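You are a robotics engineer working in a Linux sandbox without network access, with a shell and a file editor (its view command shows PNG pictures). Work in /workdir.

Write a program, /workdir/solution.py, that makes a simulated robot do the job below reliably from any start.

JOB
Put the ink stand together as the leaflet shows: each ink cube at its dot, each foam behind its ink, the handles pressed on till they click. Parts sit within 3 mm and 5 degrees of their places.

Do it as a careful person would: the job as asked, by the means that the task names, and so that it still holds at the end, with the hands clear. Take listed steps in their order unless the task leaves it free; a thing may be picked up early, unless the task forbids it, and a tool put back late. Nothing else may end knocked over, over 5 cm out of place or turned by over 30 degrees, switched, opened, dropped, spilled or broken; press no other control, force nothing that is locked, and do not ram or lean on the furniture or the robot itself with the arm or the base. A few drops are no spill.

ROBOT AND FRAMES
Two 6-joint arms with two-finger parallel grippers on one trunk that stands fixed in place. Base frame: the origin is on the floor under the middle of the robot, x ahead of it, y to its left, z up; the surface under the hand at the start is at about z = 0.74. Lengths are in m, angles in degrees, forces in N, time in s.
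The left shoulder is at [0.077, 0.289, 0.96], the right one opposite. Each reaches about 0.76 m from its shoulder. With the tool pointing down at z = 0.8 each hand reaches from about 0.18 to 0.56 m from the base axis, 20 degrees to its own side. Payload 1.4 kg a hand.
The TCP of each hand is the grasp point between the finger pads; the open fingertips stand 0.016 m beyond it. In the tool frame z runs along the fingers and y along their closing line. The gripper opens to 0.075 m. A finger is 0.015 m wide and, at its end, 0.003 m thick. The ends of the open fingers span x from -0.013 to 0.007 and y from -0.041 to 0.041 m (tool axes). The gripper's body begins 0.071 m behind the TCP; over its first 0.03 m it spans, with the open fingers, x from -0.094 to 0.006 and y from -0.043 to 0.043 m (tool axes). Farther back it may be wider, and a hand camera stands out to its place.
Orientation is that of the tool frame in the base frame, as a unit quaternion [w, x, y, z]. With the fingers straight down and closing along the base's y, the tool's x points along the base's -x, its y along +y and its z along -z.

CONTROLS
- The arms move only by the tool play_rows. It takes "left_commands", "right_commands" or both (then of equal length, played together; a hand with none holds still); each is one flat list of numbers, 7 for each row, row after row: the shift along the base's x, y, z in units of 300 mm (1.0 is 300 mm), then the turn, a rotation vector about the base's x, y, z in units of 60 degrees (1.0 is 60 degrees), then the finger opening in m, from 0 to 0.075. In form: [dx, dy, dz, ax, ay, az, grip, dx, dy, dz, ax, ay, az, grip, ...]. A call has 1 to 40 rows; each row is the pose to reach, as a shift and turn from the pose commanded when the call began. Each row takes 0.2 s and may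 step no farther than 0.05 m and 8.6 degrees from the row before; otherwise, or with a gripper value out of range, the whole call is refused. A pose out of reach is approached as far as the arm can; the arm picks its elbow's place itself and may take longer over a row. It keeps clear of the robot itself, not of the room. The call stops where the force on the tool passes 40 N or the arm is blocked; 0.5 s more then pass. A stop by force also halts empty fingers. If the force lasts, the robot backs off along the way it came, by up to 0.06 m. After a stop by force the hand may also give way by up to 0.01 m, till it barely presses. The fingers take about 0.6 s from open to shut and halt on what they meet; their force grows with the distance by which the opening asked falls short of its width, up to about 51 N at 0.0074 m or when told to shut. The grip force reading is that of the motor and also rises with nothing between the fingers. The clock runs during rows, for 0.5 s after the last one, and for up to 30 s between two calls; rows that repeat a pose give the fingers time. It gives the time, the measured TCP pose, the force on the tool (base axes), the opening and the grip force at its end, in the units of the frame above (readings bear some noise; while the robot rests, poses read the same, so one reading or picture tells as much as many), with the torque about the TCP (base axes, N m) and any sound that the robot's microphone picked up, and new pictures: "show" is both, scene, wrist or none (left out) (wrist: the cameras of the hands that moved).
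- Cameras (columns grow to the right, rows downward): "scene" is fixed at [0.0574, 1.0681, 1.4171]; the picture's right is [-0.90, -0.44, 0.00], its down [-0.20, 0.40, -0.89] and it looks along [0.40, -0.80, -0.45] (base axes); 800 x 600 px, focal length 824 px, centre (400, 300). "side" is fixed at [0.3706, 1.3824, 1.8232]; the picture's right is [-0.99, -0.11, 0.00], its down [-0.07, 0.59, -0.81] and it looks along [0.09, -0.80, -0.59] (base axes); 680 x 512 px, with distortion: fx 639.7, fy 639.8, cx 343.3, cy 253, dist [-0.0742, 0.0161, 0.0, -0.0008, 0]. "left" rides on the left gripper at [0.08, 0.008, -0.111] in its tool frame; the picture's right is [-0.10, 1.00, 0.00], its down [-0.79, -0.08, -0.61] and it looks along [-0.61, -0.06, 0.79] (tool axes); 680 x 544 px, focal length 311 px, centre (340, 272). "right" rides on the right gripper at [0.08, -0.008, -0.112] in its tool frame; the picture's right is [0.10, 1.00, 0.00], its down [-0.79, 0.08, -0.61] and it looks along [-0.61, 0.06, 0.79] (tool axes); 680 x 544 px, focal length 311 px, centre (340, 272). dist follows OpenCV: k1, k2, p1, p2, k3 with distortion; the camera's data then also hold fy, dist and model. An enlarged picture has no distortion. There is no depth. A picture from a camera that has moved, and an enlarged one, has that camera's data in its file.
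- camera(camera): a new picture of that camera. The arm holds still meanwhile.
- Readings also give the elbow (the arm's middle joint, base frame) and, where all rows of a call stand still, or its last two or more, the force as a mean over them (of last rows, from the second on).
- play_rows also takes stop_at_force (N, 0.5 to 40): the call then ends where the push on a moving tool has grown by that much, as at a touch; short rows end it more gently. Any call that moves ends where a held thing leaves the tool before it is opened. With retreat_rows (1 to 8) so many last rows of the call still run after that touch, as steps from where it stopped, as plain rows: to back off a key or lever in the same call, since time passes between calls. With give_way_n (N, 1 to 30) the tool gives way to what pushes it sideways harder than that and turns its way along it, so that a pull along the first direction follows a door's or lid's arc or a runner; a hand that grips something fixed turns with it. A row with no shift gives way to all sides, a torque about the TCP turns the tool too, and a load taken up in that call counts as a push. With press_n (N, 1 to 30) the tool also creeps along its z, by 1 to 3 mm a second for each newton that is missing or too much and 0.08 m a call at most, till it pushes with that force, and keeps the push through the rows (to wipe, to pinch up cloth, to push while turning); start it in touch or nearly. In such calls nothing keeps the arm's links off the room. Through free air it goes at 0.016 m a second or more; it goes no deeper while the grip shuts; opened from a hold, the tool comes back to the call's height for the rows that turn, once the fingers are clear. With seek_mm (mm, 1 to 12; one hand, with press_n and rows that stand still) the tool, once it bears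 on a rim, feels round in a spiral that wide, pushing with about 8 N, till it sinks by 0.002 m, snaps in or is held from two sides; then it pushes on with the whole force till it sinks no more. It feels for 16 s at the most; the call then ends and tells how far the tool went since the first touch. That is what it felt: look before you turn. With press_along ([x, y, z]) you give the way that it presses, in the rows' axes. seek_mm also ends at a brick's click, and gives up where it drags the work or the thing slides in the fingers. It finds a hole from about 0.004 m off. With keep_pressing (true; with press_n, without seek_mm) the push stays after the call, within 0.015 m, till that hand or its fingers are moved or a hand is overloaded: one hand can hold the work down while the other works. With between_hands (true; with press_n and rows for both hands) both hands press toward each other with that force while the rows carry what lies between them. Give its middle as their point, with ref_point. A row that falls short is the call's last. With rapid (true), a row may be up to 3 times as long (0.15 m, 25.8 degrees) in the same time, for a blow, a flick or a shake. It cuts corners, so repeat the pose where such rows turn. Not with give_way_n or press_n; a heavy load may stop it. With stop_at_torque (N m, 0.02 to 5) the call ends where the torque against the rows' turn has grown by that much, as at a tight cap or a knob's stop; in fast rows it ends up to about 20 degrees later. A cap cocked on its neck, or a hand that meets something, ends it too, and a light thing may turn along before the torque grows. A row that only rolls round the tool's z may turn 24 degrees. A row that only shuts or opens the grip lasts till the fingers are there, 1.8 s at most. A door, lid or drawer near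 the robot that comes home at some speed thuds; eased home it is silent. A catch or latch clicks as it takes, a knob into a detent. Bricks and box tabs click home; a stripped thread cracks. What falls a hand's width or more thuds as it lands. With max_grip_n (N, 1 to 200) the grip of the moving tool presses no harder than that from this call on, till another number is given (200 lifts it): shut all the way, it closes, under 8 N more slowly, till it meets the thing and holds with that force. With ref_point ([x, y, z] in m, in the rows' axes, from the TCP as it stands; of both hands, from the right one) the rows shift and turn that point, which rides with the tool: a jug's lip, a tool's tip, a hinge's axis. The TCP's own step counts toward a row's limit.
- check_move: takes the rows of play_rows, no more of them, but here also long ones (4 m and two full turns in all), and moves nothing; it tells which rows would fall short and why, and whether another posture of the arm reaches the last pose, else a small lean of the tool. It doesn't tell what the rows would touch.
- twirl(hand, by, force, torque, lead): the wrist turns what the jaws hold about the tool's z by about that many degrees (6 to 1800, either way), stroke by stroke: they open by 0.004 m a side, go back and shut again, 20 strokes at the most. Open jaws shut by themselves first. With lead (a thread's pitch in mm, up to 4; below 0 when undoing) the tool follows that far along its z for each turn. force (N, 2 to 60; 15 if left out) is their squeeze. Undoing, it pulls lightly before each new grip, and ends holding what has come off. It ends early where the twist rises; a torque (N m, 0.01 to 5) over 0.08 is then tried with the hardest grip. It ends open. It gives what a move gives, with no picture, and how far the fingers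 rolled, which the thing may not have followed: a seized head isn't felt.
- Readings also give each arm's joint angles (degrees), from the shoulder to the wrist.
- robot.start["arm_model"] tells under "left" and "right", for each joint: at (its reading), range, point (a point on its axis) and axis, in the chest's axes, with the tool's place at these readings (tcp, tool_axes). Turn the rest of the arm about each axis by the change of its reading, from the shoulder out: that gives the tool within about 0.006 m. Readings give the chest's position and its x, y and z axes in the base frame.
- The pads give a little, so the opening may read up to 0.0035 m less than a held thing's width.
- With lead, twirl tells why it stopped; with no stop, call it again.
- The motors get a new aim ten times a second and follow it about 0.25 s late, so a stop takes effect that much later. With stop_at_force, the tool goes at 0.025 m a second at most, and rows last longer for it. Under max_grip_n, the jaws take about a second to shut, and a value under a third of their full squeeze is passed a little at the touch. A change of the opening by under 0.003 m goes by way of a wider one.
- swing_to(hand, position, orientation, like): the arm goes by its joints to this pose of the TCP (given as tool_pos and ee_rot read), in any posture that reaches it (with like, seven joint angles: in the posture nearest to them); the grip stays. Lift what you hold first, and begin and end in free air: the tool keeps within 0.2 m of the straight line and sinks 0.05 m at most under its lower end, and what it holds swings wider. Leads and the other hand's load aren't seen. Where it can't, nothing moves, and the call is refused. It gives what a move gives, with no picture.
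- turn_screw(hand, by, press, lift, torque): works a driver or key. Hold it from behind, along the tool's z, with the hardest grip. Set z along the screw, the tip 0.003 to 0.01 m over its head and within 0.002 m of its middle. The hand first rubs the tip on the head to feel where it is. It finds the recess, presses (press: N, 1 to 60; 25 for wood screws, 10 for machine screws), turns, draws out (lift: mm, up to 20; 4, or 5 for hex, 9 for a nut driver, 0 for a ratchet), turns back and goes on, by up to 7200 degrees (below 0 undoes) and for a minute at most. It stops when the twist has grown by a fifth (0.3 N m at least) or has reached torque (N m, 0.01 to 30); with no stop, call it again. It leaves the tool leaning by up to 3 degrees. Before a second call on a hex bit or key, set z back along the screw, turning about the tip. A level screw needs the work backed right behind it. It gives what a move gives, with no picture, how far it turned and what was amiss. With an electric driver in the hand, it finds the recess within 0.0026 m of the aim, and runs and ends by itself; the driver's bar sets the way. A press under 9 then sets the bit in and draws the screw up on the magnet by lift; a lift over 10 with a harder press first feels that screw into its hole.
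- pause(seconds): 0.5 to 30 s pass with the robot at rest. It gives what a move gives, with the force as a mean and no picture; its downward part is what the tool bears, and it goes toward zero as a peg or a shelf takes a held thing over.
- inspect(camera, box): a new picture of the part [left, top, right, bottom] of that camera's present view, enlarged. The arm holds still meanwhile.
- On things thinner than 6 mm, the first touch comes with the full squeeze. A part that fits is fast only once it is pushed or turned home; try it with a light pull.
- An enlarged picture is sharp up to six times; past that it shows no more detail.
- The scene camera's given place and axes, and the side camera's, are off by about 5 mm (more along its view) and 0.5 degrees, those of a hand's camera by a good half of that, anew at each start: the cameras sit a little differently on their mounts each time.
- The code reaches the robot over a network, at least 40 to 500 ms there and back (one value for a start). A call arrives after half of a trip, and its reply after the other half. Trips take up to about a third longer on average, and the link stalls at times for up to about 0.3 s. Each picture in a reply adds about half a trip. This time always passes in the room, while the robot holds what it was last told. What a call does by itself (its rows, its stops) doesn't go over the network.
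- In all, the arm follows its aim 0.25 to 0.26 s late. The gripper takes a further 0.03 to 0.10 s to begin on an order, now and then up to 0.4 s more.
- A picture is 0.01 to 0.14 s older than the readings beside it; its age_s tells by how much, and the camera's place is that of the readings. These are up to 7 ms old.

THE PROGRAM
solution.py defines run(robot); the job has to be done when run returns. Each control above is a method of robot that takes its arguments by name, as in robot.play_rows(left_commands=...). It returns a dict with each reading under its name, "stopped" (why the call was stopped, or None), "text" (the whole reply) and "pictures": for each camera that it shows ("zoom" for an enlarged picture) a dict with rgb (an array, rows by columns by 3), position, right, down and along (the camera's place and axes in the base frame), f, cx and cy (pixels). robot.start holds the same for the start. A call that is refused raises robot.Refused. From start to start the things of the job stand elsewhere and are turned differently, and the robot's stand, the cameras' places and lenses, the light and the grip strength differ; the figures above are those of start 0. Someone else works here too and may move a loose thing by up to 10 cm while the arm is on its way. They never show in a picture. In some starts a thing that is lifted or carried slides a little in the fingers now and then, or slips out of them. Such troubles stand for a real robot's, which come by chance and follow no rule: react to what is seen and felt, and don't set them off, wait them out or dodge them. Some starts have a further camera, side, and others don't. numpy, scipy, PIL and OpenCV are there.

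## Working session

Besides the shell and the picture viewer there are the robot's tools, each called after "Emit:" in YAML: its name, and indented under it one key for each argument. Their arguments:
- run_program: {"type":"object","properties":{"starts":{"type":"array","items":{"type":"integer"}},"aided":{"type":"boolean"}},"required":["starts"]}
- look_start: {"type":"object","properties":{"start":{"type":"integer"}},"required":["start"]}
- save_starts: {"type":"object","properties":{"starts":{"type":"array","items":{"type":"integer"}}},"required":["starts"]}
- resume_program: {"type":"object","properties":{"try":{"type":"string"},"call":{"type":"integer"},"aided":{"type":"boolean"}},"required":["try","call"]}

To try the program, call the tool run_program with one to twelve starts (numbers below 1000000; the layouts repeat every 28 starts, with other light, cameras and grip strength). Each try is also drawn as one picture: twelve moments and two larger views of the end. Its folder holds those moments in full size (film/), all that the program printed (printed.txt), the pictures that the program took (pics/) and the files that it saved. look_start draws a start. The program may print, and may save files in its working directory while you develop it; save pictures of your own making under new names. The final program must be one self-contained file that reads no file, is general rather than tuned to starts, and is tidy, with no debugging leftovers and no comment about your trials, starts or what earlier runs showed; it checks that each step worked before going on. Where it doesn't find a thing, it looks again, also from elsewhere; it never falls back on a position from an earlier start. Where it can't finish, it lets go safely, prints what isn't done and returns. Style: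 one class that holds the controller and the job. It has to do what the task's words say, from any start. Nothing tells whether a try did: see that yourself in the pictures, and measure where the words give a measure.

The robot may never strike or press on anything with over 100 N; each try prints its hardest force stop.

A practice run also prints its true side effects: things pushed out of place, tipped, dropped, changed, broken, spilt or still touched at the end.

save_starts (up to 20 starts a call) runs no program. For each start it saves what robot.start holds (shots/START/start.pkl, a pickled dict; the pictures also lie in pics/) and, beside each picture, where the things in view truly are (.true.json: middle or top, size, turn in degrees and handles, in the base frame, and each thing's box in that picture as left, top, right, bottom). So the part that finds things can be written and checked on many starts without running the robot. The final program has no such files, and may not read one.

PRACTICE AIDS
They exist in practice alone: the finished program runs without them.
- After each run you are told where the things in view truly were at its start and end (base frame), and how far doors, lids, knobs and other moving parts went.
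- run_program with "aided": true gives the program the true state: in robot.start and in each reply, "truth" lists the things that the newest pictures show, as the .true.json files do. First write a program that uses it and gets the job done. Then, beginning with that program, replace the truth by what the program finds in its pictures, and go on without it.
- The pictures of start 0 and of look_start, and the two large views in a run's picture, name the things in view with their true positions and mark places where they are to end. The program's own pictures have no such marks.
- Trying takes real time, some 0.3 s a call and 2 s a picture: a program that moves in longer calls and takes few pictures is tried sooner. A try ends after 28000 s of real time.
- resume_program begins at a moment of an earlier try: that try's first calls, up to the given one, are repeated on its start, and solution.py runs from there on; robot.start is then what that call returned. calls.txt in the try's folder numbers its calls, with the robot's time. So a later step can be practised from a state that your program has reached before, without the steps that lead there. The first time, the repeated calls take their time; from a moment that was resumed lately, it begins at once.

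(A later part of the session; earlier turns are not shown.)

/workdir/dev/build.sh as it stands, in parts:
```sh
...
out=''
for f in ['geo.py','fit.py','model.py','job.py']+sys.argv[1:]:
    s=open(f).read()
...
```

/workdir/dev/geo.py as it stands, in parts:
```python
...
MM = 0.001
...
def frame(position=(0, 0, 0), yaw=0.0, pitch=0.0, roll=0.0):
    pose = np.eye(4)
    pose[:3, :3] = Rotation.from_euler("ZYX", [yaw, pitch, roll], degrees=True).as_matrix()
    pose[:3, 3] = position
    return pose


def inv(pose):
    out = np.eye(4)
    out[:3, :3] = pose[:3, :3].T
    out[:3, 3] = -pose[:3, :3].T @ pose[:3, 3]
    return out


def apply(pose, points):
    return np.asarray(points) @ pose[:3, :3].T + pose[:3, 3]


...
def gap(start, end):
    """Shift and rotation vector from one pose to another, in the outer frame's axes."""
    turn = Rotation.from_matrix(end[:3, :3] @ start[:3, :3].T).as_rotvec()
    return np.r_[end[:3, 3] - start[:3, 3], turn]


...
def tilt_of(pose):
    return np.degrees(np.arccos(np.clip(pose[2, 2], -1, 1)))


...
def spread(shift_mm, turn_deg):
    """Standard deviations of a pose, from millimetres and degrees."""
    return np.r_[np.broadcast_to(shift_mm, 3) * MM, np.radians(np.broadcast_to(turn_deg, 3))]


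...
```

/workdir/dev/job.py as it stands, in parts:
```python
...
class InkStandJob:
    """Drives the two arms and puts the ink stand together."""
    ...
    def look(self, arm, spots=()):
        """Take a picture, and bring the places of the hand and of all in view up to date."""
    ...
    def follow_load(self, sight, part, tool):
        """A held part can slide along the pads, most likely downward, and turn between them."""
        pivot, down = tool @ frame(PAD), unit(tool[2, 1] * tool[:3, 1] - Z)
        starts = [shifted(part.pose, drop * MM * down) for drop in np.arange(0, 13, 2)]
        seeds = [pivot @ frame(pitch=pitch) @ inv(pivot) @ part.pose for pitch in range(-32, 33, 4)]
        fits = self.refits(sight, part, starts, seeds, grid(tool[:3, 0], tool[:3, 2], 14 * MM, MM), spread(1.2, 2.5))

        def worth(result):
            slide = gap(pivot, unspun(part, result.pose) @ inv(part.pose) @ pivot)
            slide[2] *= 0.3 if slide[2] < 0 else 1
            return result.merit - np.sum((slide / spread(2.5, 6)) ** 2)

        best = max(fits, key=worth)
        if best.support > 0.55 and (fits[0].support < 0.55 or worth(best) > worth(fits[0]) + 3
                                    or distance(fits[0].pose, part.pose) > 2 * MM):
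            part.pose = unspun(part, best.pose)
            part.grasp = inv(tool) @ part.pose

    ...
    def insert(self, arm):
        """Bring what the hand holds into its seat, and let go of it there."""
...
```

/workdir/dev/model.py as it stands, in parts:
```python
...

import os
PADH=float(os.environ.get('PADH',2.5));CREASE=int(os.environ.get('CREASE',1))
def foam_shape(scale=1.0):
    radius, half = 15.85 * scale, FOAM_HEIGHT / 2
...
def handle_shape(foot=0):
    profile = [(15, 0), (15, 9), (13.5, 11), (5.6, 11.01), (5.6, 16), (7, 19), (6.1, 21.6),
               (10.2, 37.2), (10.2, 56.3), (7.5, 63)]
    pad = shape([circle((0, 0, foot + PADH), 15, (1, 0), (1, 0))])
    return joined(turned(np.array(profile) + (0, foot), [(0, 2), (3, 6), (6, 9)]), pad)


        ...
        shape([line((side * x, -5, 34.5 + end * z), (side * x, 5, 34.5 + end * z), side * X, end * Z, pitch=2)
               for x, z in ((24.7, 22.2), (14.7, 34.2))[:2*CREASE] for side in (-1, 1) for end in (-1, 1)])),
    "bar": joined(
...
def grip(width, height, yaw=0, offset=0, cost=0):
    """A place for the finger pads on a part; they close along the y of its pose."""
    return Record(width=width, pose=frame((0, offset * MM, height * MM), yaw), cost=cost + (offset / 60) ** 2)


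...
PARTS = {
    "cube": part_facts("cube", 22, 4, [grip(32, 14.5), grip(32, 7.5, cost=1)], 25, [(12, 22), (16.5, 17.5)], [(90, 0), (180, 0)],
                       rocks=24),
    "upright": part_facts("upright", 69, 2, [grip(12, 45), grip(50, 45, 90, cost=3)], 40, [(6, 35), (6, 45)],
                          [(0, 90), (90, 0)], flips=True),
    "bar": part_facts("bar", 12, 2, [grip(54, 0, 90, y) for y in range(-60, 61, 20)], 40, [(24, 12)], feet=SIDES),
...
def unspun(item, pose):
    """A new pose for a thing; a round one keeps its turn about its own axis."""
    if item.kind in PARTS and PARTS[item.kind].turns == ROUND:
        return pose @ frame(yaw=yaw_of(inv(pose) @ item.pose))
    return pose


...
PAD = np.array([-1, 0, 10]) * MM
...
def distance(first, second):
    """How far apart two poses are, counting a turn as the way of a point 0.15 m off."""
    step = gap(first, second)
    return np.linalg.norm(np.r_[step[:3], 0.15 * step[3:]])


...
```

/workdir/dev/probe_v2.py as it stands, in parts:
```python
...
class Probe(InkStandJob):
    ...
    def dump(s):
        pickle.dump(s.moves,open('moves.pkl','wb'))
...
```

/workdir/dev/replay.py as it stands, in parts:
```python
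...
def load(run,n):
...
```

```bash
cd /workdir/dev; cat probe.py x6.py replay.py t25.py t26.py t27.py t23.py sh.sh; cat ../runs/an.sh an.sh 2>/dev/null; ls ../runs
```

```text
import pickle, time, os
_log=open('log.txt','w')
def log(*a):
    print(*a,file=_log,flush=True)
def f6(v):
    v=np.asarray(v);return '['+' '.join(f'{x*1000:.1f}' for x in v[:3])+' | '+' '.join(f'{x:.1f}' for x in np.degrees(v[3:]))+']'
def fp(p):
    import warnings;warnings.simplefilter('ignore')
    e=Rotation.from_matrix(p[:3,:3]).as_euler('ZYX',degrees=True)
    return '('+' '.join(f'{x*1000:.1f}' for x in p[:3,3])+' | '+' '.join(f'{x:.1f}' for x in e)+')'
def overlay(view,camera,bodies,others):
    im=view.rgb[...,::-1].copy();im=(255*(im/255.)**.7).astype(np.uint8)
    rows,px,n,l=image_lines(view,camera,visible_lines(camera,bodies,others))
    for p in px: cv2.circle(im,tuple(np.round(p*16).astype(int)),10,(0,255,255),-1,cv2.LINE_AA,4)
    return im
_ti=Trouble.__init__
def _logged(s,m): log(' * TROUBLE',m);_ti(s,m)
Trouble.__init__=_logged
class Probe(InkStandJob):
    n=0;calls=0;truth={}
    def call(s,control,**kw):
        s.calls+=1;r=super().call(control,**kw)
        if r.get('truth'): s.truth=r['truth']
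        for line in r['text'].split('\n'):
            if line and not line.startswith(('time_s','left_','right_','left joints','right joints','chest','pic','Pic','truth')) and (control not in('camera','inspect') or 'heard' in line): log('   TEXT',s.calls,line[:300])
        return r
    def play(s,arm,aims,**kw):
        try: return super().play(arm,aims,**kw)
        finally:
            rd=s.reading(arm)
            log(f"  play#{s.calls} t={s.state['time_s']:.1f} {arm.hand[0]} n={len(aims)} read",' '.join(f'{x*1000:.1f}' for x in rd[:3,3]),'lag',f6(gap(arm.aim,rd)),'op',round(s.opening(arm)*1000,1),'F',s.state[arm.hand+'_wrist_force'],kw or '')
    def calibrate(s,arm):
        m=arm.mount;super().calibrate(arm);log('calib',arm.hand,arm.calibrated,f6(gap(m,arm.mount)))
    def snapshot(s):
        st={k:x for k,x in vars(s).items() if k not in('robot','state')};st['state']={k:x for k,x in s.state.items() if k!='pictures'};return st
    def pictures(s,arm,spots=()):
        v=super().pictures(arm,spots)
        pickle.dump((s.snapshot(),arm,spots,[(cv2.imencode('.png',x.rgb,[16,1])[1],x.told,x.f,x.centre) for x in v]),open(f'S{s.n:03d}.pkl','wb'))
        return v
    def true_of(s,i):
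        T=s.truth['things'] if isinstance(s.truth,dict) else s.truth
        for t in T:
            if t['name']=='ink stand base': s.tb=np.array(t['centre'])+.011*Z
        if hasattr(s,'tb'):
            k='handle' if i.kind=='dauber' else i.kind
            c=apply(inv(s.base.pose),apply(i.pose,PARTS[k].middle+(.015*Z if i.kind=='dauber' else 0)))
            c2=[(np.linalg.norm(np.array(t['centre'])-s.tb-c),t) for t in T if k in t['name']]
            if c2:
                t=min(c2,key=lambda e:e[0])[1];log('     truth',i.kind,'est-true',((c-np.array(t['centre'])+s.tb)*1000).round(1),'tilt',t['tilt'],round(tilt_of(i.pose),1))
    def look(s,arm,spots=()):
        before=s.tool(arm);t=time.process_time();old={id(i):(i.grasp if i is arm.held else i.pose).copy() for i in s.fixtures+s.parts};s.n+=1
        sight=super().look(arm,spots)
        log(f'look{s.n} #{s.calls} {arm.hand[0]} cpu={time.process_time()-t:.1f} surprise',f6(gap(before,s.tool(arm))),' '.join(f'{i.kind[:3]}{i.support:.2f}/{i.seen:.0f}'+('!LOST' if i.lost else '') for i in s.fixtures+s.parts if getattr(i,'seen',0)>8))
        for i in s.fixtures+s.parts:
            g=gap(old[id(i)],i.grasp if i is arm.held else i.pose)
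            big=np.abs(g[:3]).max()>4e-3 or np.abs(g[3:]).max()>.1
            if i is arm.held or np.abs(g[:3]).max()>1e-3: log(' * BIG' if big else '    ','held' if i is arm.held else 'moved',i.kind,f6(g),fp(i.pose),f'look{s.n}')
        if s.truth and s.in_work: s.true_of(s.in_work)
        for k,v in enumerate(sight.views):
            cv2.imwrite(f'L{s.n:03d}_{k}.jpg',overlay(v,sight.camera,s.things(),sight.hand))
        return sight
    def confirmed(s,sight,kind,g,*a,**k):
        r=super().confirmed(sight,kind,g,*a,**k)
        if g: log(f'spot {kind} n={len(g)}','ASKEW' if a and a[0] is ASKEW else '',*[f'\n      {fp(i.pose)} {i.merit:.0f} {None if i.colour is None else (i.colour.round(),round(hue_of(i.colour)))}' for i in r])
        return r
    def advance(s,part):
        pickle.dump((s.snapshot(),None,None,[]),open(f'A{s.calls:03d}.pkl','wb'));t=time.process_time()
        log('ADVANCE',part.kind,'try',part.tries,'call',s.calls,'look',s.n)
        try: super().advance(part)
        finally: log(' * end',part.kind,'placed' if part.placed else 'NOT PLACED',f6(gap(place_of(part.seat),part.pose)),f'{getattr(part,"support",0):.2f} cpu={time.process_time()-t:.0f}')
    def take(s,part,v):
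        t=v.pose@inv(v.grasp);e=place_of(v.seat)@inv(v.grasp)
        def ang(t): return f'yaw {np.degrees(np.arctan2(-t[0,1],t[1,1])):.0f} lean {np.degrees(np.arctan2(-t[2,0],-t[2,2])):.0f}'
        log('PLAN',part.kind,v.arm.hand,f'cost {v.cost:.2f}',ang(t),'->',ang(e),'w',v.width,'STAGE' if v.seat is not part.seat else '',fp(v.pose));super().take(part,v)
    def come_down(s,arm,tool,points,tol,tries):
        c=s.calls;super().come_down(arm,tool,points,tol,tries)
        log('   down x%d'%(s.calls-c),((apply(tool,points)-apply(s.tool(arm),points)).ravel()*1000).round(1))
    def slide_in(s,arm,nudge):
        p=arm.held;super().slide_in(arm,nudge);log(' * slid',f6(gap(place_of(p.seat),p.pose)),s.has_entered(p),f'{p.scale:.3f}' if p.kind=='foam' else '')
    def press_on(s,arm,nudge):
        p=arm.held;super().press_on(arm,nudge);log(' * pressed',p.kind,f6(gap(place_of(p.seat),p.pose)),s.has_entered(p))
    def check_stand(s):
        r=super().check_stand();log(' * check',' '.join(f'{i.kind[:3]}{i.support:.2f}/{i.seen:.0f}'+('' if i.placed else '!!') for i in s.parts));return r
def fix(j):
    j.plinth=body('plinth',frame(TABLE*Z))
    for i in j.fixtures+j.parts:
        i.tried=getattr(i,'tried',[])
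        i.shape=i.shape if i.rides and i.kind=='foam' else SHAPES[i.kind]
        for d in (LEVEL,ASKEW):
            if i.doubt is not None and np.array_equal(i.doubt,d): i.doubt=d
def restore(robot,run,name,cls=None):
    st,arm,spots,vs=pickle.load(open(f'/workdir/runs/{run}/{name}.pkl','rb'))
    j=Probe.__new__(cls or Probe);vars(j).update(st);j.robot=robot;j.state.update(robot.start)
    fix(j)
    return j,arm,spots
def run(robot):
    Probe(robot).run()
class Dropper(Probe):
    armed=False;kinds=('foam','handle');share=1.0
    def insert(s,arm):
        p=arm.held
        if not hasattr(s,'rng'): s.rng=np.random.default_rng(int(abs(s.state['left_tool_pos'][0])*1e6)+s.calls)
        s.armed=p.kind in s.kinds and not getattr(p,'dropped',False) and s.rng.random()<s.share
        p.dropped=True
        return super().insert(arm)
    def play(s,arm,aims,**kw):
        if not s.armed: return super().play(arm,aims,**kw)
        s.armed=False;k=int(s.rng.integers(1,len(aims)));p=arm.held
        aims=(aims+[aims[-1]]*3)[:k+3]
        rows=[np.r_[gap(arm.aim,a)/ROW_UNITS,0 if i<k else min(.075,(p.width+14)*MM)] for i,a in enumerate(aims)]
        s.call('play_rows',**{f'{arm.hand}_commands':np.ravel(rows).tolist()},max_grip_n=200)
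        arm.aim=s.reading(arm);log(' * DROP',p.kind,'row',k,fp(s.tool(arm)@p.grasp))
        raise Trouble('dropped on purpose')
    def search_for(s,part):
        n=s.n;t=time.process_time()
        try: super().search_for(part)
        finally:
            log(' * search',part.kind,'LOST' if part.lost else 'found',f'looks {n+1}-{s.n} cpu={time.process_time()-t:.0f}','ASKEW' if part.doubt is ASKEW else '',fp(part.pose))
def run(robot):
    Dropper(robot).run()
import pickle,sys,os
os.chdir('/workdir/pics')
exec(open('/workdir/dev/job.py').read().replace('from model import *','sys.path.insert(0,"/workdir/dev")\nfrom model import *'))
exec(open('/workdir/dev/probe.py').read().replace("open('log.txt','w')","sys.stdout"))
def load(run,n):
    name=n if isinstance(n,str) else f'S{n:03d}'
    st,arm,spots,vs=pickle.load(open(f'/workdir/runs/{run}/{name}.pkl','rb'))
    j=Probe.__new__(Probe);vars(j).update(st);j.n=getattr(j,'n',1)-1
    fix(j)
    views=[make_view(dict(rgb=cv2.imdecode(b,1),right=T[:3,0],down=T[:3,1],along=T[:3,2],position=T[:3,3],f=f,cx=c[0]+.5,cy=c[1]+.5)) for b,T,f,c in vs]
    j.pictures=lambda a,s=():views
    return j,arm,spots
exec(open('/workdir/dev/replay.py').read())
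import re,copy,time
log=lambda *a:None
every=int(sys.argv[1]);kinds=sys.argv[2].split(',')
def terr(j,i):
    T=j.truth['things'] if isinstance(j.truth,dict) else j.truth
    for t in T:
        if t['name']=='ink stand base': j.tb=np.array(t['centre'])+.011*Z
    k='handle' if i.kind=='dauber' else i.kind
    c=apply(inv(j.base.pose),apply(i.pose,PARTS[k].middle+(.015*Z if i.kind=='dauber' else 0)))
    c2=[c-np.array(t['centre'])+j.tb for t in T if k in t['name']]
    return min(c2,key=np.linalg.norm)*1e3 if c2 else np.full(3,np.nan)
for run in sys.argv[3:]:
    txt=open(f'/workdir/runs/{run}/log.txt').read()
    ns=[int(m[2]) for m in re.finditer(r'held (\w+) .* look(\d+)',txt) if m[1] in kinds and not(run=='023_start23' and int(m[2])>41)]
    for n in ns[::every]:
        rng=np.random.default_rng(n)
        for trial in range(3):
            j,arm,spots=load(run,n-1);p=arm.held
            if p is None: break
            tool=j.tool(arm);d=np.zeros(3)
            if trial:
                p.grasp=g0.copy()
                down=-tool[2,:3]*(1,0,1);down/=np.linalg.norm(down)
                d=np.array([rng.uniform(2,10),rng.normal(0,.8),rng.normal(0,3)])
                p.grasp=frame(PAD+(-down*d[0]+np.cross(down,Y)*d[1])*MM,pitch=d[2])@frame(-PAD)@p.grasp
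            former=p.grasp;t=time.process_time()
            try:
                InkStandJob.look(j,arm,spots)
                if p.kind=='foam': j.allow_for_squash(p,arm.mount[:3,3],former)
            except Trouble: break
            q=inv(j.base.pose)@p.pose
            if not trial: q0=q;g0=p.grasp.copy()
            g=gap(q0,q);print(run[:3]+run[9:],n,p.kind,trial,*d.round(1),'T',*terr(j,p).round(1),'A',round(np.degrees(np.abs(g[3:5]).max()),1),f'{p.support:.2f}',f'{time.process_time()-t:.1f}',flush=True)
import sys,numpy as np,collections
L=[l.split() for f in sys.argv[1:] for l in open(f) if ' T ' in l]
D=collections.defaultdict(list)
for l in L: D[l[2],l[3]!='0'].append([float(x) for x in l[8:11]+l[12:15]])
for k,v in sorted(D.items()):
    v=np.array(v);v=v[~np.isnan(v[:,0])];m=np.abs(v[:,:3]).max(1)
    print(k,len(v),'mean',v[:,:3].mean(0).round(1),'sd',v[:,:3].std(0).round(2),'max50/90/100',np.percentile(m,[50,90,100]).round(1),'ang',np.percentile(v[:,3],[50,90,100]).round(1),'bad',int(np.sum((m>2.5)|(v[:,3]>3))),'sup',v[:,4].mean().round(2),'cpu',v[:,5].mean().round(1))
exec(open('/workdir/dev/replay.py').read())
ims=[]
for a in sys.argv[1:]:
    run,n,*d=a.split(',');n=int(n);d=[float(x) for x in d]
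    j,arm,spots=load(run,n-1);p=arm.held;tool=j.tool(arm);g0=p.grasp.copy()
    if d:
        down=-tool[2,:3]*(1,0,1);down/=np.linalg.norm(down)
        p.grasp=frame(PAD+(-down*d[0]+np.cross(down,Y)*d[1])*MM,pitch=d[2])@frame(-PAD)@p.grasp
    fb=fit_body
    def fit_body(v,c,item,*a):
        r=fb(v,c,item,*a);t=c@inv(arm.mount)
        if os.environ.get('V'): print('   from',f6(gap(g0,inv(t)@item.pose)),'to',f6(gap(g0,inv(t)@r.pose)),f'{r.support:.2f} {r.seen:.0f} {r.merit:.0f}')
        return r
    s=InkStandJob.look(j,arm,spots);print(run,n,f6(gap(g0,p.grasp)),p.support,p.seen)
    fit_body=fb
    ims.append(overlay(s.views[-1],s.camera,j.things(),s.hand))
ims+=[ims[0]*0]*(-len(ims)%3)
cv2.imwrite('/workdir/pics/m.png',cv2.resize(np.vstack([np.hstack(ims[k:k+3]) for k in range(0,len(ims),3)]),None,fx=.8,fy=.8))
exec(open('/workdir/dev/replay.py').read())
import time,re
log=lambda *a:None
run=sys.argv[1];kind=sys.argv[2];N=int(sys.argv[3]);rng=np.random.default_rng(int(sys.argv[4]) if len(sys.argv)>4 else 0)
calls=[int(m[1]) for m in re.finditer(rf'ADVANCE {kind} try 1 call (\d+)',open(f'/workdir/runs/{run}/log.txt').read())]
ok=0
for n in range(N):
    j,_,_=load(run,f'A{calls[n%len(calls)]:03d}');j.plinth=body('plinth',frame(TABLE*Z))
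    part=j.in_work
    if kind=='handle': part.seat=seat_on(j.of_kind("foam")[0],(0,0,FOAM_HEIGHT),0)
    a,b=part.pose[:3,3],place_of(part.seat)[:3,3];floors=j.floors(part)
    while True:
        k=rng.integers(1 if len(PARTS[kind].rests)>1 else 0,len(PARTS[kind].rests));xy=(a+(b-a)*rng.random()+rng.normal(0,.035,3))[:2]
        pose=frame((*xy,j.floor_under(xy,floors)),rng.uniform(-180,180) if kind!='bar' else rng.normal(0,12))@PARTS[kind].rests[k]
        if clearance(placed_solids([at_pose(part,pose)]),j.obstacles(part))>-.3*MM: break
    part.pose=pose;t=time.time();txt=''
    for step in range(6):
        try: plan=j.route(part)
        except Trouble: txt+=' INF';break
        tl=plan.pose@inv(plan.grasp);e=placing(part,plan.seat,plan.grasp)
        ang=lambda t:f'{np.degrees(np.arctan2(-t[0,1],t[1,1])):.0f}/{np.degrees(np.arctan2(-t[2,0],-t[2,2])):.0f}'
        txt+=f' [{plan.arm.hand[0]} {plan.cost:.1f} {ang(tl)}>{ang(e)}]'
        if plan.seat is part.seat: ok+=1;break
        part.pose=place_of(plan.seat)
    print(f'rest{k} rel',(apply(inv(j.base.pose),middle_of(at_pose(part,pose)))*1000).round(),f'yaw {yaw_of(pose@inv(PARTS[kind].rests[k])):.0f} t={time.time()-t:.0f}',txt,flush=True)
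print(kind,ok,'of',N)
#!/bin/bash
# short view of a log: sh.sh run [from-advance] [to-advance] [extra regex]
awk -v a=${2:-0} -v b=${3:-99} '/ADVANCE/{n++} n>=a&&n<=b' /workdir/runs/$1/log.txt | grep -E "^ \* |PLAN|TEXT|LOST${4:+|$4}" | sed -E 's/^(look[0-9]+) .* ([a-z]+[0-9.\/]+!LOST).*/\1 \2/' | cut -c1-${W:-130}
#!/bin/bash
# anomalies
for r in "$@"; do echo "== $r"; grep -E "^ \* (BIG|DROP|search|TROUBLE|check|slid.*False|pressed.*False|end.*NOT)|STAGE|TEXT" $r/log.txt | grep -v "heard: snap" | awk '/PLAN/{print $1,$2,$3,$5,"STAGE";next}{print}' | cut -c1-${W:-120}; done
003_start9
004_start9
005_start15
006_start2
006_start7
007_start0
007_start13
008_start8
009_start8
010_start8
011_start11
011_start26
011_start8
012_start11
013_start0
014_start0
015_start0
016_start1
016_start13
016_start5
016_start8
017_start1
017_start10
017_start14
017_start2
017_start3
017_start4
018_start0
019_start3
019_start4
020_start12
020_start16
020_start17
020_start18
020_start19
020_start20
020_start4
020_start6
021_start21
021_start22
021_start5
022_start0
023_start23
023_start24
023_start25
```

```bash
cd /workdir/runs; for r in 016* 017* 019* 020* 021* 023*; do echo "== $r $(grep -c '^look' $r/log.txt) looks; $(tail -1 $r/printed.txt | cut -c1-80)"; grep -E "^ \* BIG|TEXT.*(left the|thud|slip|leave)" $r/log.txt | cut -c1-120 | head -6; done
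```

```text
== 016_start1 2 looks; TypeError: Probe.spot() got an unexpected keyword argument 'anywhere'
== 016_start13 89 looks; TypeError: Probe.spot() got an unexpected keyword argument 'anywhere'
== 016_start5 82 looks; TypeError: Probe.spot() got an unexpected keyword argument 'anywhere'
== 016_start8 78 looks; TypeError: Probe.spot() got an unexpected keyword argument 'anywhere'
== 017_start1 181 looks; TROUBLE the handle didn't go into its place
== 017_start10 155 looks; 
== 017_start14 113 looks; 
== 017_start2 92 looks; 
== 017_start3 171 looks; TROUBLE the handle didn't go into its place
== 017_start4 90 looks; TROUBLE stop here
== 019_start3 99 looks; The ink stand is together.
 * BIG moved upright [-4.3 -1.7 -0.0 | -0.0 -0.0 -1.2] (493.0 317.3 751.0 | -1.1 -0.0 -0.0) look20
== 019_start4 140 looks; Not finished: a bar couldn't be put in its place. Not in place: bar, foam, foam,
 * BIG moved cube [49.3 13.9 0.0 | 0.0 0.0 3.6] (515.5 -129.0 749.0 | 3.2 0.0 0.0) look3
   TEXT 175 stopped in row 10 (left hand): the held thing left the tool; the commanded pose is now the measured one
== 020_start12 106 looks; The ink stand is together.
 * BIG held bar [0.3 0.6 -0.7 | -6.5 0.3 0.8] (539.9 23.8 818.9 | -0.7 -6.6 0.0) look45
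 * BIG held foam [-2.5 0.1 4.4 | 0.4 -0.6 -0.3] (545.2 84.7 846.1 | -0.8 -0.9 0.0) look51
== 020_start16 98 looks; The ink stand is together.
== 020_start17 95 looks; The ink stand is together.
== 020_start18 104 looks; The ink stand is together.
== 020_start19 102 looks; The ink stand is together.
 * BIG moved upright [-4.6 -1.7 -0.0 | -0.0 -0.0 -0.0] (487.9 266.9 751.0 | 0.0 -0.0 -0.0) look20
== 020_start20 101 looks; The ink stand is together.
 * BIG moved upright [-2.2 -13.1 -0.0 | 0.0 -0.0 -7.3] (514.6 298.7 751.0 | -7.8 0.0 0.0) look12
 * BIG moved upright [-7.7 1.9 0.0 | 0.0 0.0 7.5] (506.8 300.5 751.0 | -0.2 0.0 0.0) look22
 * BIG moved upright [7.7 9.3 0.0 | -0.0 -0.0 -2.4] (514.6 309.8 751.0 | -2.6 -0.0 0.0) look23
== 020_start4 95 looks; The ink stand is together.
 * BIG held cube [-0.2 0.2 4.6 | -0.4 -1.5 -0.1] (456.5 -28.5 784.3 | -0.3 -1.5 0.3) look6
 * BIG moved upright [-4.5 -2.0 -0.0 | -0.0 -0.0 -1.1] (485.6 310.0 751.0 | -1.3 -0.0 -0.0) look20
 * BIG held foam [-2.9 -0.4 4.6 | 0.6 -0.6 -0.5] (529.1 93.9 829.2 | -0.3 -0.6 -0.8) look50
== 020_start6 95 looks; The ink stand is together.
 * BIG moved upright [-4.3 -0.2 -0.0 | 0.0 0.0 0.1] (484.2 330.5 751.0 | 0.4 0.0 0.0) look24
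== 021_start21 73 looks; Not finished: a upright couldn't be put in its place. Not in place: upright, bar
== 021_start22 65 looks; Not finished: a cube couldn't be put in its place. Not in place: cube, upright, 
== 021_start5 102 looks; Not finished: a bar couldn't be put in its place. Not in place: bar, foam, foam,
 * BIG held upright [-6.1 0.5 16.7 | -0.9 -23.6 1.3] (360.7 0.1 750.6 | -1.7 -24.2 0.7) look69
 * BIG moved upright [-9.1 -0.6 0.0 | 0.0 0.0 -0.7] (339.8 -0.5 740.0 | -1.0 0.0 0.0) look70
== 023_start23 76 looks; Not finished: a upright couldn't be put in its place. Not in place: upright, bar
 * BIG held upright [0.2 0.4 4.9 | -0.1 -3.4 -0.4] (547.8 83.4 774.8 | 0.3 -4.5 -0.5) look43
 * BIG held upright [-25.5 -0.1 -0.9 | 0.2 -24.8 -0.5] (547.1 83.9 773.5 | -0.9 -21.1 0.3) look49
 * BIG held upright [-9.9 -0.4 -19.9 | 0.1 -15.6 -0.1] (330.5 11.2 718.1 | -0.2 -7.0 2.4) look50
 * BIG moved upright [6.5 9.1 -4.7 | -2.2 -0.3 -0.3] (347.8 14.5 735.3 | 44.6 1.3 -1.8) look52
 * BIG held upright [19.7 -0.3 -3.0 | -0.1 22.3 0.5] (329.2 -2.7 757.8 | 43.1 28.5 -1.1) look55
 * BIG held upright [1.3 0.6 -4.4 | -0.2 0.1 -0.5] (348.6 1.0 761.3 | 0.2 0.2 0.1) look56
== 023_start24 187 looks; Not finished: a handle couldn't be put in its place. Not in place: handle, handl
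 * BIG moved upright [-4.6 -1.8 -0.0 | -0.0 -0.0 0.7] (484.1 263.5 751.0 | 0.6 -0.0 -0.0) look20
   TEXT 234 heard: thud
== 023_start25 218 looks; Not finished: a handle couldn't be put in its place. Not in place: handle, handl
 * BIG moved handle [-7.6 -6.1 0.0 | -0.0 0.0 0.0] (349.9 -1.7 740.0 | -30.0 -0.0 -0.0) look96
   TEXT 460 heard: thud
 * BIG moved handle [-4.9 -0.2 -0.0 | 0.0 -0.1 1.2] (344.3 30.7 755.8 | 90.0 84.2 178.8) look128
 * BIG moved handle [5.0 2.5 0.0 | 0.0 -0.2 1.6] (353.0 32.0 755.8 | -176.9 -14.8 -96.0) look182
 * BIG moved handle [4.7 -2.1 0.0 | 0.2 0.1 -2.0] (336.3 19.0 755.8 | 134.5 -15.1 -96.0) look208
```

```bash
cd /workdir/dev; cat > t28.py <<'EOF'
exec(open('/workdir/dev/replay.py').read())
import re,copy,time
log=lambda *a:None
every=int(sys.argv[1]);kinds=sys.argv[2].split(',');out=sys.argv[3]
def terr(j,i,pose):
    T=j.truth['things'] if isinstance(j.truth,dict) else j.truth
    for t in T:
        if t['name']=='ink stand base': j.tb=np.array(t['centre'])+.011*Z
    k='handle' if i.kind=='dauber' else i.kind
    c=apply(inv(j.base.pose),apply(pose,PARTS[k].middle+(.015*Z if i.kind=='dauber' else 0)))
    c2=[(c-np.array(t['centre'])+j.tb,t['tilt']) for t in T if k in t['name']]
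    if not c2: return np.full(4,np.nan)
    e,t=min(c2,key=lambda e:np.linalg.norm(e[0]))
    tl=tilt_of(pose);tl=min(tl,180-tl);t=min(t,180-t)
    return np.r_[e*1e3,tl-t]
R=[]
class Stop(Exception): pass
for run in sys.argv[4:]:
    txt=open(f'/workdir/runs/{run}/log.txt').read()
    ns=[int(m[2]) for m in re.finditer(r'held (\w+) .* look(\d+)',txt) if m[1] in kinds and not(run=='023_start23' and int(m[2])>41)]
    for n in ns[::every]:
        rng=np.random.default_rng(n);g0=None
        for trial in range(3):
            j,arm,spots=load(run,n-1);p=arm.held
            if p is None: break
            tool=j.tool(arm);d=np.zeros(3)
            if trial:
                p.grasp=g0.copy()
                down=-tool[2,:3]*(1,0,1);down/=np.linalg.norm(down)
                d=np.array([rng.uniform(2,10),rng.normal(0,.8),rng.normal(0,3)])
                p.grasp=frame(PAD+(-down*d[0]+np.cross(down,Y)*d[1])*MM,pitch=d[2])@frame(-PAD)@p.grasp
            cands=[]
            def refits(sight,part,*a,j=j):
                r=InkStandJob.refits(j,sight,part,*a)
                if part is arm.held:
                    tl=sight.camera@inv(arm.mount);pivot=tl@frame(PAD)
                    for f in r:
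                        cands.append(dict(slide=gap(pivot,unspun(part,f.pose)@inv(part.pose)@pivot),support=f.support,seen=f.seen,err=terr(j,part,f.pose),grasp=inv(tl)@unspun(part,f.pose),dist=distance(f.pose,part.pose)))
                    if trial: raise Stop
                return r
            j.refits=refits
            try: InkStandJob.look(j,arm,spots)
            except Trouble: break
            except Stop: pass
            if not trial:
                ok=[c for c in cands if np.abs(c['err']).max()<2.5]
                g0=max(ok,key=lambda c:c['seen']*(c['support']-.6))['grasp'] if ok else p.grasp.copy()
            R.append(dict(run=run,n=n,kind=p.kind,trial=trial,d=d,cands=cands))
    pickle.dump(R,open(out,'wb'))
EOF
mkdir -p /workdir/reg; export OMP_NUM_THREADS=1 OPENBLAS_NUM_THREADS=1
(time python3 t28.py 2 upright,handle,dauber,cube,foam,bar /workdir/reg/a.pkl 020_start12 020_start16 020_start17 020_start18 020_start6) > /workdir/reg/a.log 2>&1 &
(time python3 t28.py 2 upright,handle,dauber,cube,foam,bar /workdir/reg/b.pkl 020_start19 020_start20 020_start4 023_start23 019_start3) > /workdir/reg/b.log 2>&1 &
wait; tail -4 /workdir/reg/*.log
```

```text
tail: option used in invalid context -- 4
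```

```bash
cd /workdir/dev; for f in /workdir/reg/*.log; do tail -n 4 $f; done; cat > t29.py <<'EOF'
import pickle,numpy as np,collections,sys,itertools
sys.path.insert(0,'/workdir/dev')
from geo import *
R=[r for f in sys.argv[1:] for r in pickle.load(open(f,'rb')) if r['cands'] and not np.isnan(r['cands'][0]['err'][0])]
def good(c): return np.abs(c['err'][:3]).max()<2.5 and abs(c['err'][3])<3
def rule(level,rel,sp,sa,margin,gain=1):
    def f(cs):
        lv=max(c['support'] for c in cs)-level if rel else level
        def worth(c):
            s=c['slide'].copy();s[2]*=.3 if s[2]<0 else 1
            return gain*c['seen']*(c['support']-lv)-np.sum((s/spread(sp,sa))**2)
        b=max(cs,key=worth)
        if b['support']>.55 and (cs[0]['support']<.55 or worth(b)>worth(cs[0])+margin or cs[0]['dist']>2e-3): return b
        return cs[0]
    return f
def ev(name,f):
    D=collections.defaultdict(lambda:[0,0])
    for r in R:
        k=r['kind'][:3],r['trial']>0;D[k][1]+=1;D[k][0]+=not good(f(r['cands']))
    print(f'{name:28s}',' '.join(f'{k[0]}{"*" if k[1] else ""}:{v[0]}/{v[1]}' for k,v in sorted(D.items())),'| un',sum(v[0] for k,v in D.items() if not k[1]),'pert',sum(v[0] for k,v in D.items() if k[1]))
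if __name__=='__main__':
    ev('oracle',lambda cs:max(cs,key=good))
    ev('first',lambda cs:cs[0])
    for a in [(.45,0,2.5,6,3),(.6,0,2.5,6,3),(.7,0,2.5,6,3),(.3,1,2.5,6,3),(.2,1,2.5,6,3),(.1,1,2.5,6,3),(0,1,2.5,6,3),(.2,1,2.5,4,2),(.2,1,2,4,1),(.1,1,2,4,1),(.1,1,3,6,1),(.1,1,3,6,0)]:
        ev(str(a),rule(*a))
EOF
python3 t29.py /workdir/reg/a.pkl /workdir/reg/b.pkl
```

```text
real	2m38.715s
user	2m35.530s
sys	0m0.627s

real	2m16.961s
user	2m13.979s
sys	0m0.582s
oracle                       bar:0/9 bar*:0/18 cub:0/30 cub*:0/60 dau:0/1 dau*:0/2 foa:0/57 foa*:4/114 han:0/65 han*:0/130 upr:0/25 upr*:0/50 | un 0 pert 4
first                        bar:0/9 bar*:12/18 cub:2/30 cub*:58/60 dau:0/1 dau*:2/2 foa:3/57 foa*:107/114 han:0/65 han*:125/130 upr:1/25 upr*:46/50 | un 6 pert 350
(0.45, 0, 2.5, 6, 3)         bar:0/9 bar*:0/18 cub:0/30 cub*:0/60 dau:0/1 dau*:0/2 foa:2/57 foa*:8/114 han:0/65 han*:0/130 upr:0/25 upr*:4/50 | un 2 pert 12
(0.6, 0, 2.5, 6, 3)          bar:0/9 bar*:0/18 cub:0/30 cub*:0/60 dau:0/1 dau*:0/2 foa:2/57 foa*:8/114 han:0/65 han*:0/130 upr:0/25 upr*:4/50 | un 2 pert 12
(0.7, 0, 2.5, 6, 3)          bar:0/9 bar*:0/18 cub:0/30 cub*:0/60 dau:0/1 dau*:0/2 foa:2/57 foa*:10/114 han:0/65 han*:0/130 upr:0/25 upr*:4/50 | un 2 pert 14
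(0.3, 1, 2.5, 6, 3)          bar:0/9 bar*:0/18 cub:0/30 cub*:0/60 dau:0/1 dau*:0/2 foa:2/57 foa*:8/114 han:0/65 han*:0/130 upr:0/25 upr*:4/50 | un 2 pert 12
(0.2, 1, 2.5, 6, 3)          bar:0/9 bar*:0/18 cub:0/30 cub*:0/60 dau:0/1 dau*:0/2 foa:2/57 foa*:9/114 han:0/65 han*:0/130 upr:0/25 upr*:3/50 | un 2 pert 12
(0.1, 1, 2.5, 6, 3)          bar:0/9 bar*:0/18 cub:0/30 cub*:0/60 dau:0/1 dau*:0/2 foa:2/57 foa*:10/114 han:0/65 han*:0/130 upr:0/25 upr*:3/50 | un 2 pert 13
(0, 1, 2.5, 6, 3)            bar:0/9 bar*:0/18 cub:0/30 cub*:0/60 dau:0/1 dau*:0/2 foa:2/57 foa*:10/114 han:0/65 han*:0/130 upr:0/25 upr*:2/50 | un 2 pert 12
(0.2, 1, 2.5, 4, 2)          bar:0/9 bar*:0/18 cub:0/30 cub*:0/60 dau:0/1 dau*:0/2 foa:2/57 foa*:8/114 han:0/65 han*:0/130 upr:0/25 upr*:3/50 | un 2 pert 11
(0.2, 1, 2, 4, 1)            bar:0/9 bar*:0/18 cub:0/30 cub*:0/60 dau:0/1 dau*:0/2 foa:2/57 foa*:7/114 han:0/65 han*:0/130 upr:0/25 upr*:3/50 | un 2 pert 10
(0.1, 1, 2, 4, 1)            bar:0/9 bar*:0/18 cub:0/30 cub*:0/60 dau:0/1 dau*:0/2 foa:2/57 foa*:7/114 han:0/65 han*:0/130 upr:0/25 upr*:3/50 | un 2 pert 10
(0.1, 1, 3, 6, 1)            bar:0/9 bar*:0/18 cub:0/30 cub*:0/60 dau:0/1 dau*:0/2 foa:3/57 foa*:10/114 han:0/65 han*:0/130 upr:0/25 upr*:3/50 | un 3 pert 13
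(0.1, 1, 3, 6, 0)            bar:0/9 bar*:0/18 cub:0/30 cub*:0/60 dau:0/1 dau*:0/2 foa:3/57 foa*:10/114 han:0/65 han*:0/130 upr:0/25 upr*:3/50 | un 3 pert 13
```

```bash
cd /workdir/dev; cat > t30.py <<'EOF'
exec(open('t29.py').read().split("if __name__")[0])
f=rule(.2,1,2.5,5,2)
def sh(c): return f"sl {(c['slide'][:3]*1e3).round(1)} {np.degrees(c['slide'][3:]).round(1)} sup {c['support']:.2f}/{c['seen']:.0f} err {c['err'].round(1)}"
for r in R:
    c=f(r['cands'])
    if not good(c):
        print(r['run'],r['n'],r['kind'],r['trial'],r['d'].round(1));print('   chosen',sh(c))
        ok=[c for c in r['cands'] if good(c)]
        if ok: print('   good  ',sh(max(ok,key=lambda c:c['support'])))
EOF
python3 t30.py /workdir/reg/a.pkl /workdir/reg/b.pkl
```

```text
020_start12 53 foam 2 [ 9.5 -0.9  1.5]
   chosen sl [ 0.3  0.2 -9.2] [ 0.8 -1.2 -0. ] sup 0.72/63 err [-3.2 -1.1  1.  -0.7]
020_start16 33 upright 2 [ 4.  -1.3  3. ]
   chosen sl [ 0.5  0.1 -1.5] [-0.4  1.7  0.6] sup 0.83/124 err [-1.5  0.4  2.9  3.8]
   good   sl [ 0.6 -0.1 -3.3] [ 0.1 -4.9  0. ] sup 0.83/119 err [-0.6  0.3  1.   0.8]
020_start17 51 foam 1 [ 9.5 -0.5  0.2]
   chosen sl [  4.3   2.6 -10.8] [ 0.3 -0.8 -0. ] sup 0.79/58 err [ 3.5  2.8 -1.   0.4]
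   good   sl [ 0.2  0.1 -9.5] [ 0.1 -0.2 -0. ] sup 0.71/58 err [-0.6  0.2  0.3  0.2]
020_start17 56 foam 1 [7.8 0.3 5.4]
   chosen sl [-0.9 -2.9 -6.2] [ 4.1 -1.  -0.1] sup 0.70/61 err [-0.9 -3.5  1.6  0.4]
   good   sl [-0.3 -0.8 -6.9] [ 2.9 -0.7 -0.1] sup 0.61/57 err [-0.3 -1.3  0.8  1.4]
020_start6 37 upright 1 [ 7.6 -0.4 -3.9]
   chosen sl [-1.3  0.2 -6.4] [-0.2  2.  -0. ] sup 0.84/118 err [-1.5  0.3  2.7  1.1]
   good   sl [ 0.4 -0.1 -9.2] [-0.   2.7  0.3] sup 0.82/116 err [ 0.2  0.1 -0.2  0.4]
020_start4 49 foam 0 [0. 0. 0.]
   chosen sl [ 0.3 -0.1 -0.1] [-0.1 -0.   0. ] sup 0.89/62 err [-3.  -1.9 -0.1 -0.9]
   good   sl [ 0.8 -0.  -0.3] [-0.1 -0.1 -0. ] sup 0.89/62 err [-2.5 -1.9 -0.2 -1. ]
020_start4 49 foam 1 [4.9 1.1 0.7]
   chosen sl [-1.1  0.  -4.9] [-0.  -0.7 -0. ] sup 0.89/62 err [-2.5 -1.9 -0.2 -1. ]
020_start4 49 foam 2 [7.  0.1 0.3]
   chosen sl [-0.4 -0.  -6.9] [ 0.  -0.2 -0. ] sup 0.89/62 err [-2.8 -1.9 -0.1 -0.9]
020_start4 51 foam 1 [ 9.5 -0.5  0.2]
   chosen sl [  3.9   2.1 -10.8] [-0.4 -1.1  0. ] sup 0.78/62 err [ 3.1  0.1 -0.7  0.2]
   good   sl [ 0.3  0.2 -9.5] [ 0.1 -0.1 -0. ] sup 0.67/63 err [-0.5 -1.8  0.6 -0.3]
023_start23 33 upright 2 [ 4.  -1.3  3. ]
   chosen sl [ 0.5 -0.  -3. ] [ 0.2 -4.9  0.1] sup 0.90/132 err [-1.7 -0.3  2.6  1.6]
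   good   sl [ 0.4  0.1 -5.1] [-0.2 -0.   0.4] sup 0.80/129 err [-2.3 -0.2  0.6  1.3]
019_start3 55 foam 0 [0. 0. 0.]
   chosen sl [ 0.3 -0.1 -0.1] [ 0.1 -0.1  0. ] sup 0.95/59 err [-2.5 -1.3 -0.2 -0.8]
   good   sl [ 1.2 -0.  -0.4] [ 0.1 -0.3 -0. ] sup 0.96/59 err [-1.5 -1.3 -0.5 -0.7]
019_start3 55 foam 1 [ 8.7 -2.4 -0.9]
   chosen sl [ 1.  -0.1 -8.3] [ 0.   1.2 -0. ] sup 0.96/59 err [-2.7 -1.4 -0.2 -0.9]
019_start3 62 foam 1 [ 6.9 -1.2 -1.4]
   chosen sl [ 2.1  0.1 -7.4] [-0.1  1.2 -0. ] sup 0.83/57 err [ 3.   0.3 -1.2  1.1]
   good   sl [ 0.5  0.  -6.7] [-0.1  1.5 -0. ] sup 0.79/59 err [ 1.5  0.2 -0.5  0.8]
```

```bash
cd /workdir/dev; python3 - <<'EOF'
import re
s=open('model.py').read()
s=s.replace("""import os
PADH=float(os.environ.get('PADH',2.5));CREASE=int(os.environ.get('CREASE',1))
""","").replace("foot + PADH","foot + 2.5").replace("[:2*CREASE]","")
s=s.replace("""pose=frame((0, offset * MM, height * MM), yaw), cost=cost + (offset / 60) ** 2)""","""pose=frame(yaw=yaw) @ frame((offset * MM, 0, height * MM)),
                  cost=cost + (offset / 60) ** 2)""")
s=s.replace("[grip(12, 45), grip(50, 45, 90, cost=3)]","[grip(12, 45), grip(12, 45, 0, 14, cost=2), grip(12, 45, 0, -14, cost=2), grip(50, 45, 90, cost=3)]")
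open('model.py','w').write(s)
s=open('job.py').read()
s=s.replace("""            return result.merit - np.sum((slide / spread(2.5, 6)) ** 2)
""","""            return result.seen * (result.support - level) - np.sum((slide / spread(2.5, 5)) ** 2)
""").replace("""
        def worth(result):
""","""        level = max(result.support for result in fits) - 0.2

        def worth(result):
""").replace("worth(best) > worth(fits[0]) + 3","worth(best) > worth(fits[0]) + 2")
open('job.py','w').write(s)
EOF
W=150 ./sh.sh 023_start25 13 99 | grep -v "heard: snap" | tail -n 90
```

```text
PLAN handle right cost 4.16 yaw -6 lean 20 -> yaw 93 lean 20 w 20 STAGE (573.4 -90.9 778.8 | 90.6 29.9 96.7)
 * TROUBLE the handle isn't where it was
 * end handle NOT PLACED [39.7 -83.2 -59.1 | 51.8 84.4 43.1] 0.10 cpu=8
 * TROUBLE the left camera doesn't show the stand
 * TROUBLE the right camera doesn't show the stand
 * TROUBLE the left camera doesn't show the stand
 * TROUBLE the left camera doesn't show the stand
look193 han0.10/37!LOST
 * TROUBLE the right camera doesn't show the stand
look195 han0.10/37!LOST
 * search handle found looks 189-195 cpu=18  (351.5 31.9 755.8 | -176.7 -14.8 -96.0)
look196 han0.10/37!LOST
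PLAN handle right cost 4.83 yaw 92 lean 40 -> yaw -90 lean -56 w 20  (351.5 31.7 755.8 | -178.3 0.2 -95.8)
look197 han0.10/37!LOST
look198 han0.10/37!LOST
look199 han0.10/37!LOST
 * TROUBLE the right camera doesn't show the stand
 * end handle NOT PLACED [-0.7 -7.5 20.9 | -12.0 -0.3 0.3] 0.90 cpu=27
look201 han0.10/37!LOST
look202 han0.10/37!LOST
PLAN handle right cost 8.36 yaw 46 lean 35 -> yaw -90 lean -61 w 20  (331.0 17.9 755.8 | 136.4 -14.9 -96.0)
look203 han0.10/37!LOST
look204 han0.10/37!LOST
look205 han0.10/37!LOST
 * TROUBLE the right camera doesn't show the stand
 * end handle NOT PLACED [-0.5 -7.6 18.5 | -12.1 -0.3 -0.1] 0.79 cpu=12
look207 han0.10/37!LOST
look208 han0.10/37!LOST
 * BIG moved handle [4.7 -2.1 0.0 | 0.2 0.1 -2.0] (336.3 19.0 755.8 | 134.5 -15.1 -96.0) look208
PLAN handle left cost 0.68 yaw 43 lean 0 -> yaw -87 lean 1 w 20 STAGE (336.3 19.0 755.8 | -37.1 59.7 101.6)
 * TROUBLE the left camera doesn't show the stand
 * end handle NOT PLACED [-197.5 27.0 -82.1 | 106.9 11.6 -77.9] 0.85 cpu=9
PLAN handle left cost 0.84 yaw 43 lean 10 -> yaw -87 lean 11 w 20 STAGE (336.3 19.0 755.8 | -37.1 59.7 101.6)
 * TROUBLE the left camera doesn't show the stand
 * end handle NOT PLACED [-197.5 27.0 -82.1 | 106.9 11.6 -77.9] 0.85 cpu=8
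look211 han0.10/37!LOST
 * search handle found looks 211-211 cpu=5  (588.8 -93.7 764.8 | 93.7 29.9 96.7)
 * TROUBLE no hand can take the handle where it lies
 * end handle NOT PLACED [56.3 -86.2 -73.1 | 49.5 86.2 45.2] 0.92 cpu=6
look213 han0.92/38!LOST
 * search handle found looks 213-213 cpu=6  (589.0 -94.3 764.8 | 93.6 29.9 96.7)
 * TROUBLE no hand can take the handle where it lies
 * end handle NOT PLACED [56.0 -86.3 -73.1 | 49.8 86.0 45.2] 0.87 cpu=6
look215 han0.87/45!LOST
 * search handle found looks 215-215 cpu=5  (589.4 -94.8 764.8 | 93.5 29.9 96.7)
 * TROUBLE no hand can take the handle where it lies
 * end handle NOT PLACED [55.9 -86.4 -73.1 | 50.0 85.9 45.2] 0.89 cpu=6
look217 han0.89/47!LOST
 * search handle found looks 217-217 cpu=6  (590.1 -94.9 764.8 | 93.3 29.9 96.7)
 * TROUBLE no hand can take the handle where it lies
 * end handle NOT PLACED [55.8 -86.4 -73.1 | 50.1 85.8 45.1] 0.85 cpu=7
look219 han0.85/46!LOST
 * search handle found looks 219-219 cpu=1  (336.6 18.7 755.8 | -37.3 59.7 101.6)
look220 han0.85/46!LOST
PLAN handle left cost 1.13 yaw 43 lean -10 -> yaw -87 lean -9 w 20 STAGE (336.5 18.7 755.8 | -37.4 59.7 101.6)
 * TROUBLE the left camera doesn't show the stand
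 * end handle NOT PLACED [-198.9 27.2 -82.1 | 107.0 11.5 -78.3] 0.85 cpu=11
 * TROUBLE the right camera doesn't show the stand
 * TROUBLE the right camera doesn't show the stand
look224 han0.85/46!LOST
look225 han0.85/46!LOST
 * search cube found looks 222-225 cpu=28  (466.7 -8.7 761.0 | -0.1 0.0 0.0)
look226 han0.85/46!LOST
 * end cube placed [0.6 1.2 -0.0 | -0.0 -0.0 0.5] 0.90 cpu=28
 * end cube placed [0.5 -0.8 -0.0 | 0.0 -0.0 0.8] 0.52 cpu=0
 * end bar placed [0.8 0.5 -0.0 | 0.0 0.0 0.4] 0.89 cpu=0
 * TROUBLE the right camera doesn't show the stand
 * TROUBLE the right camera doesn't show the stand
 * TROUBLE the left camera doesn't show the stand
look230 han0.85/46!LOST
 * TROUBLE the left camera doesn't show the stand
look232 han0.85/46!LOST
 * TROUBLE the right camera doesn't show the stand
 * TROUBLE the left camera doesn't show the stand
look235 han0.85/46!LOST
 * search handle found looks 227-235 cpu=23  (588.0 -94.7 764.8 | 179.8 84.2 -180.0)
look236 han0.85/46!LOST
 * TROUBLE no hand can take the handle where it lies
 * end handle NOT PLACED [55.2 -86.6 -73.1 | 0.3 95.8 -0.1] 0.88 cpu=24
look237 han0.88/105!LOST
 * search handle found looks 237-237 cpu=6  (588.8 -94.4 764.8 | -179.4 84.2 -179.9)
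look238 han0.85/46!LOST
 * TROUBLE no hand can take the handle where it lies
 * end handle NOT PLACED [57.0 -86.2 -73.1 | -0.4 95.8 0.3] 0.90 cpu=7
look239 han0.90/51!LOST
 * search handle found looks 239-239 cpu=6  (588.8 -94.4 764.8 | -179.3 84.2 -179.8)
look240 han0.85/46!LOST
 * TROUBLE no hand can take the handle where it lies
 * end handle NOT PLACED [56.6 -86.1 -73.1 | -0.4 95.8 0.3] 0.81 cpu=7
 * TROUBLE a handle couldn't be put in its place
```

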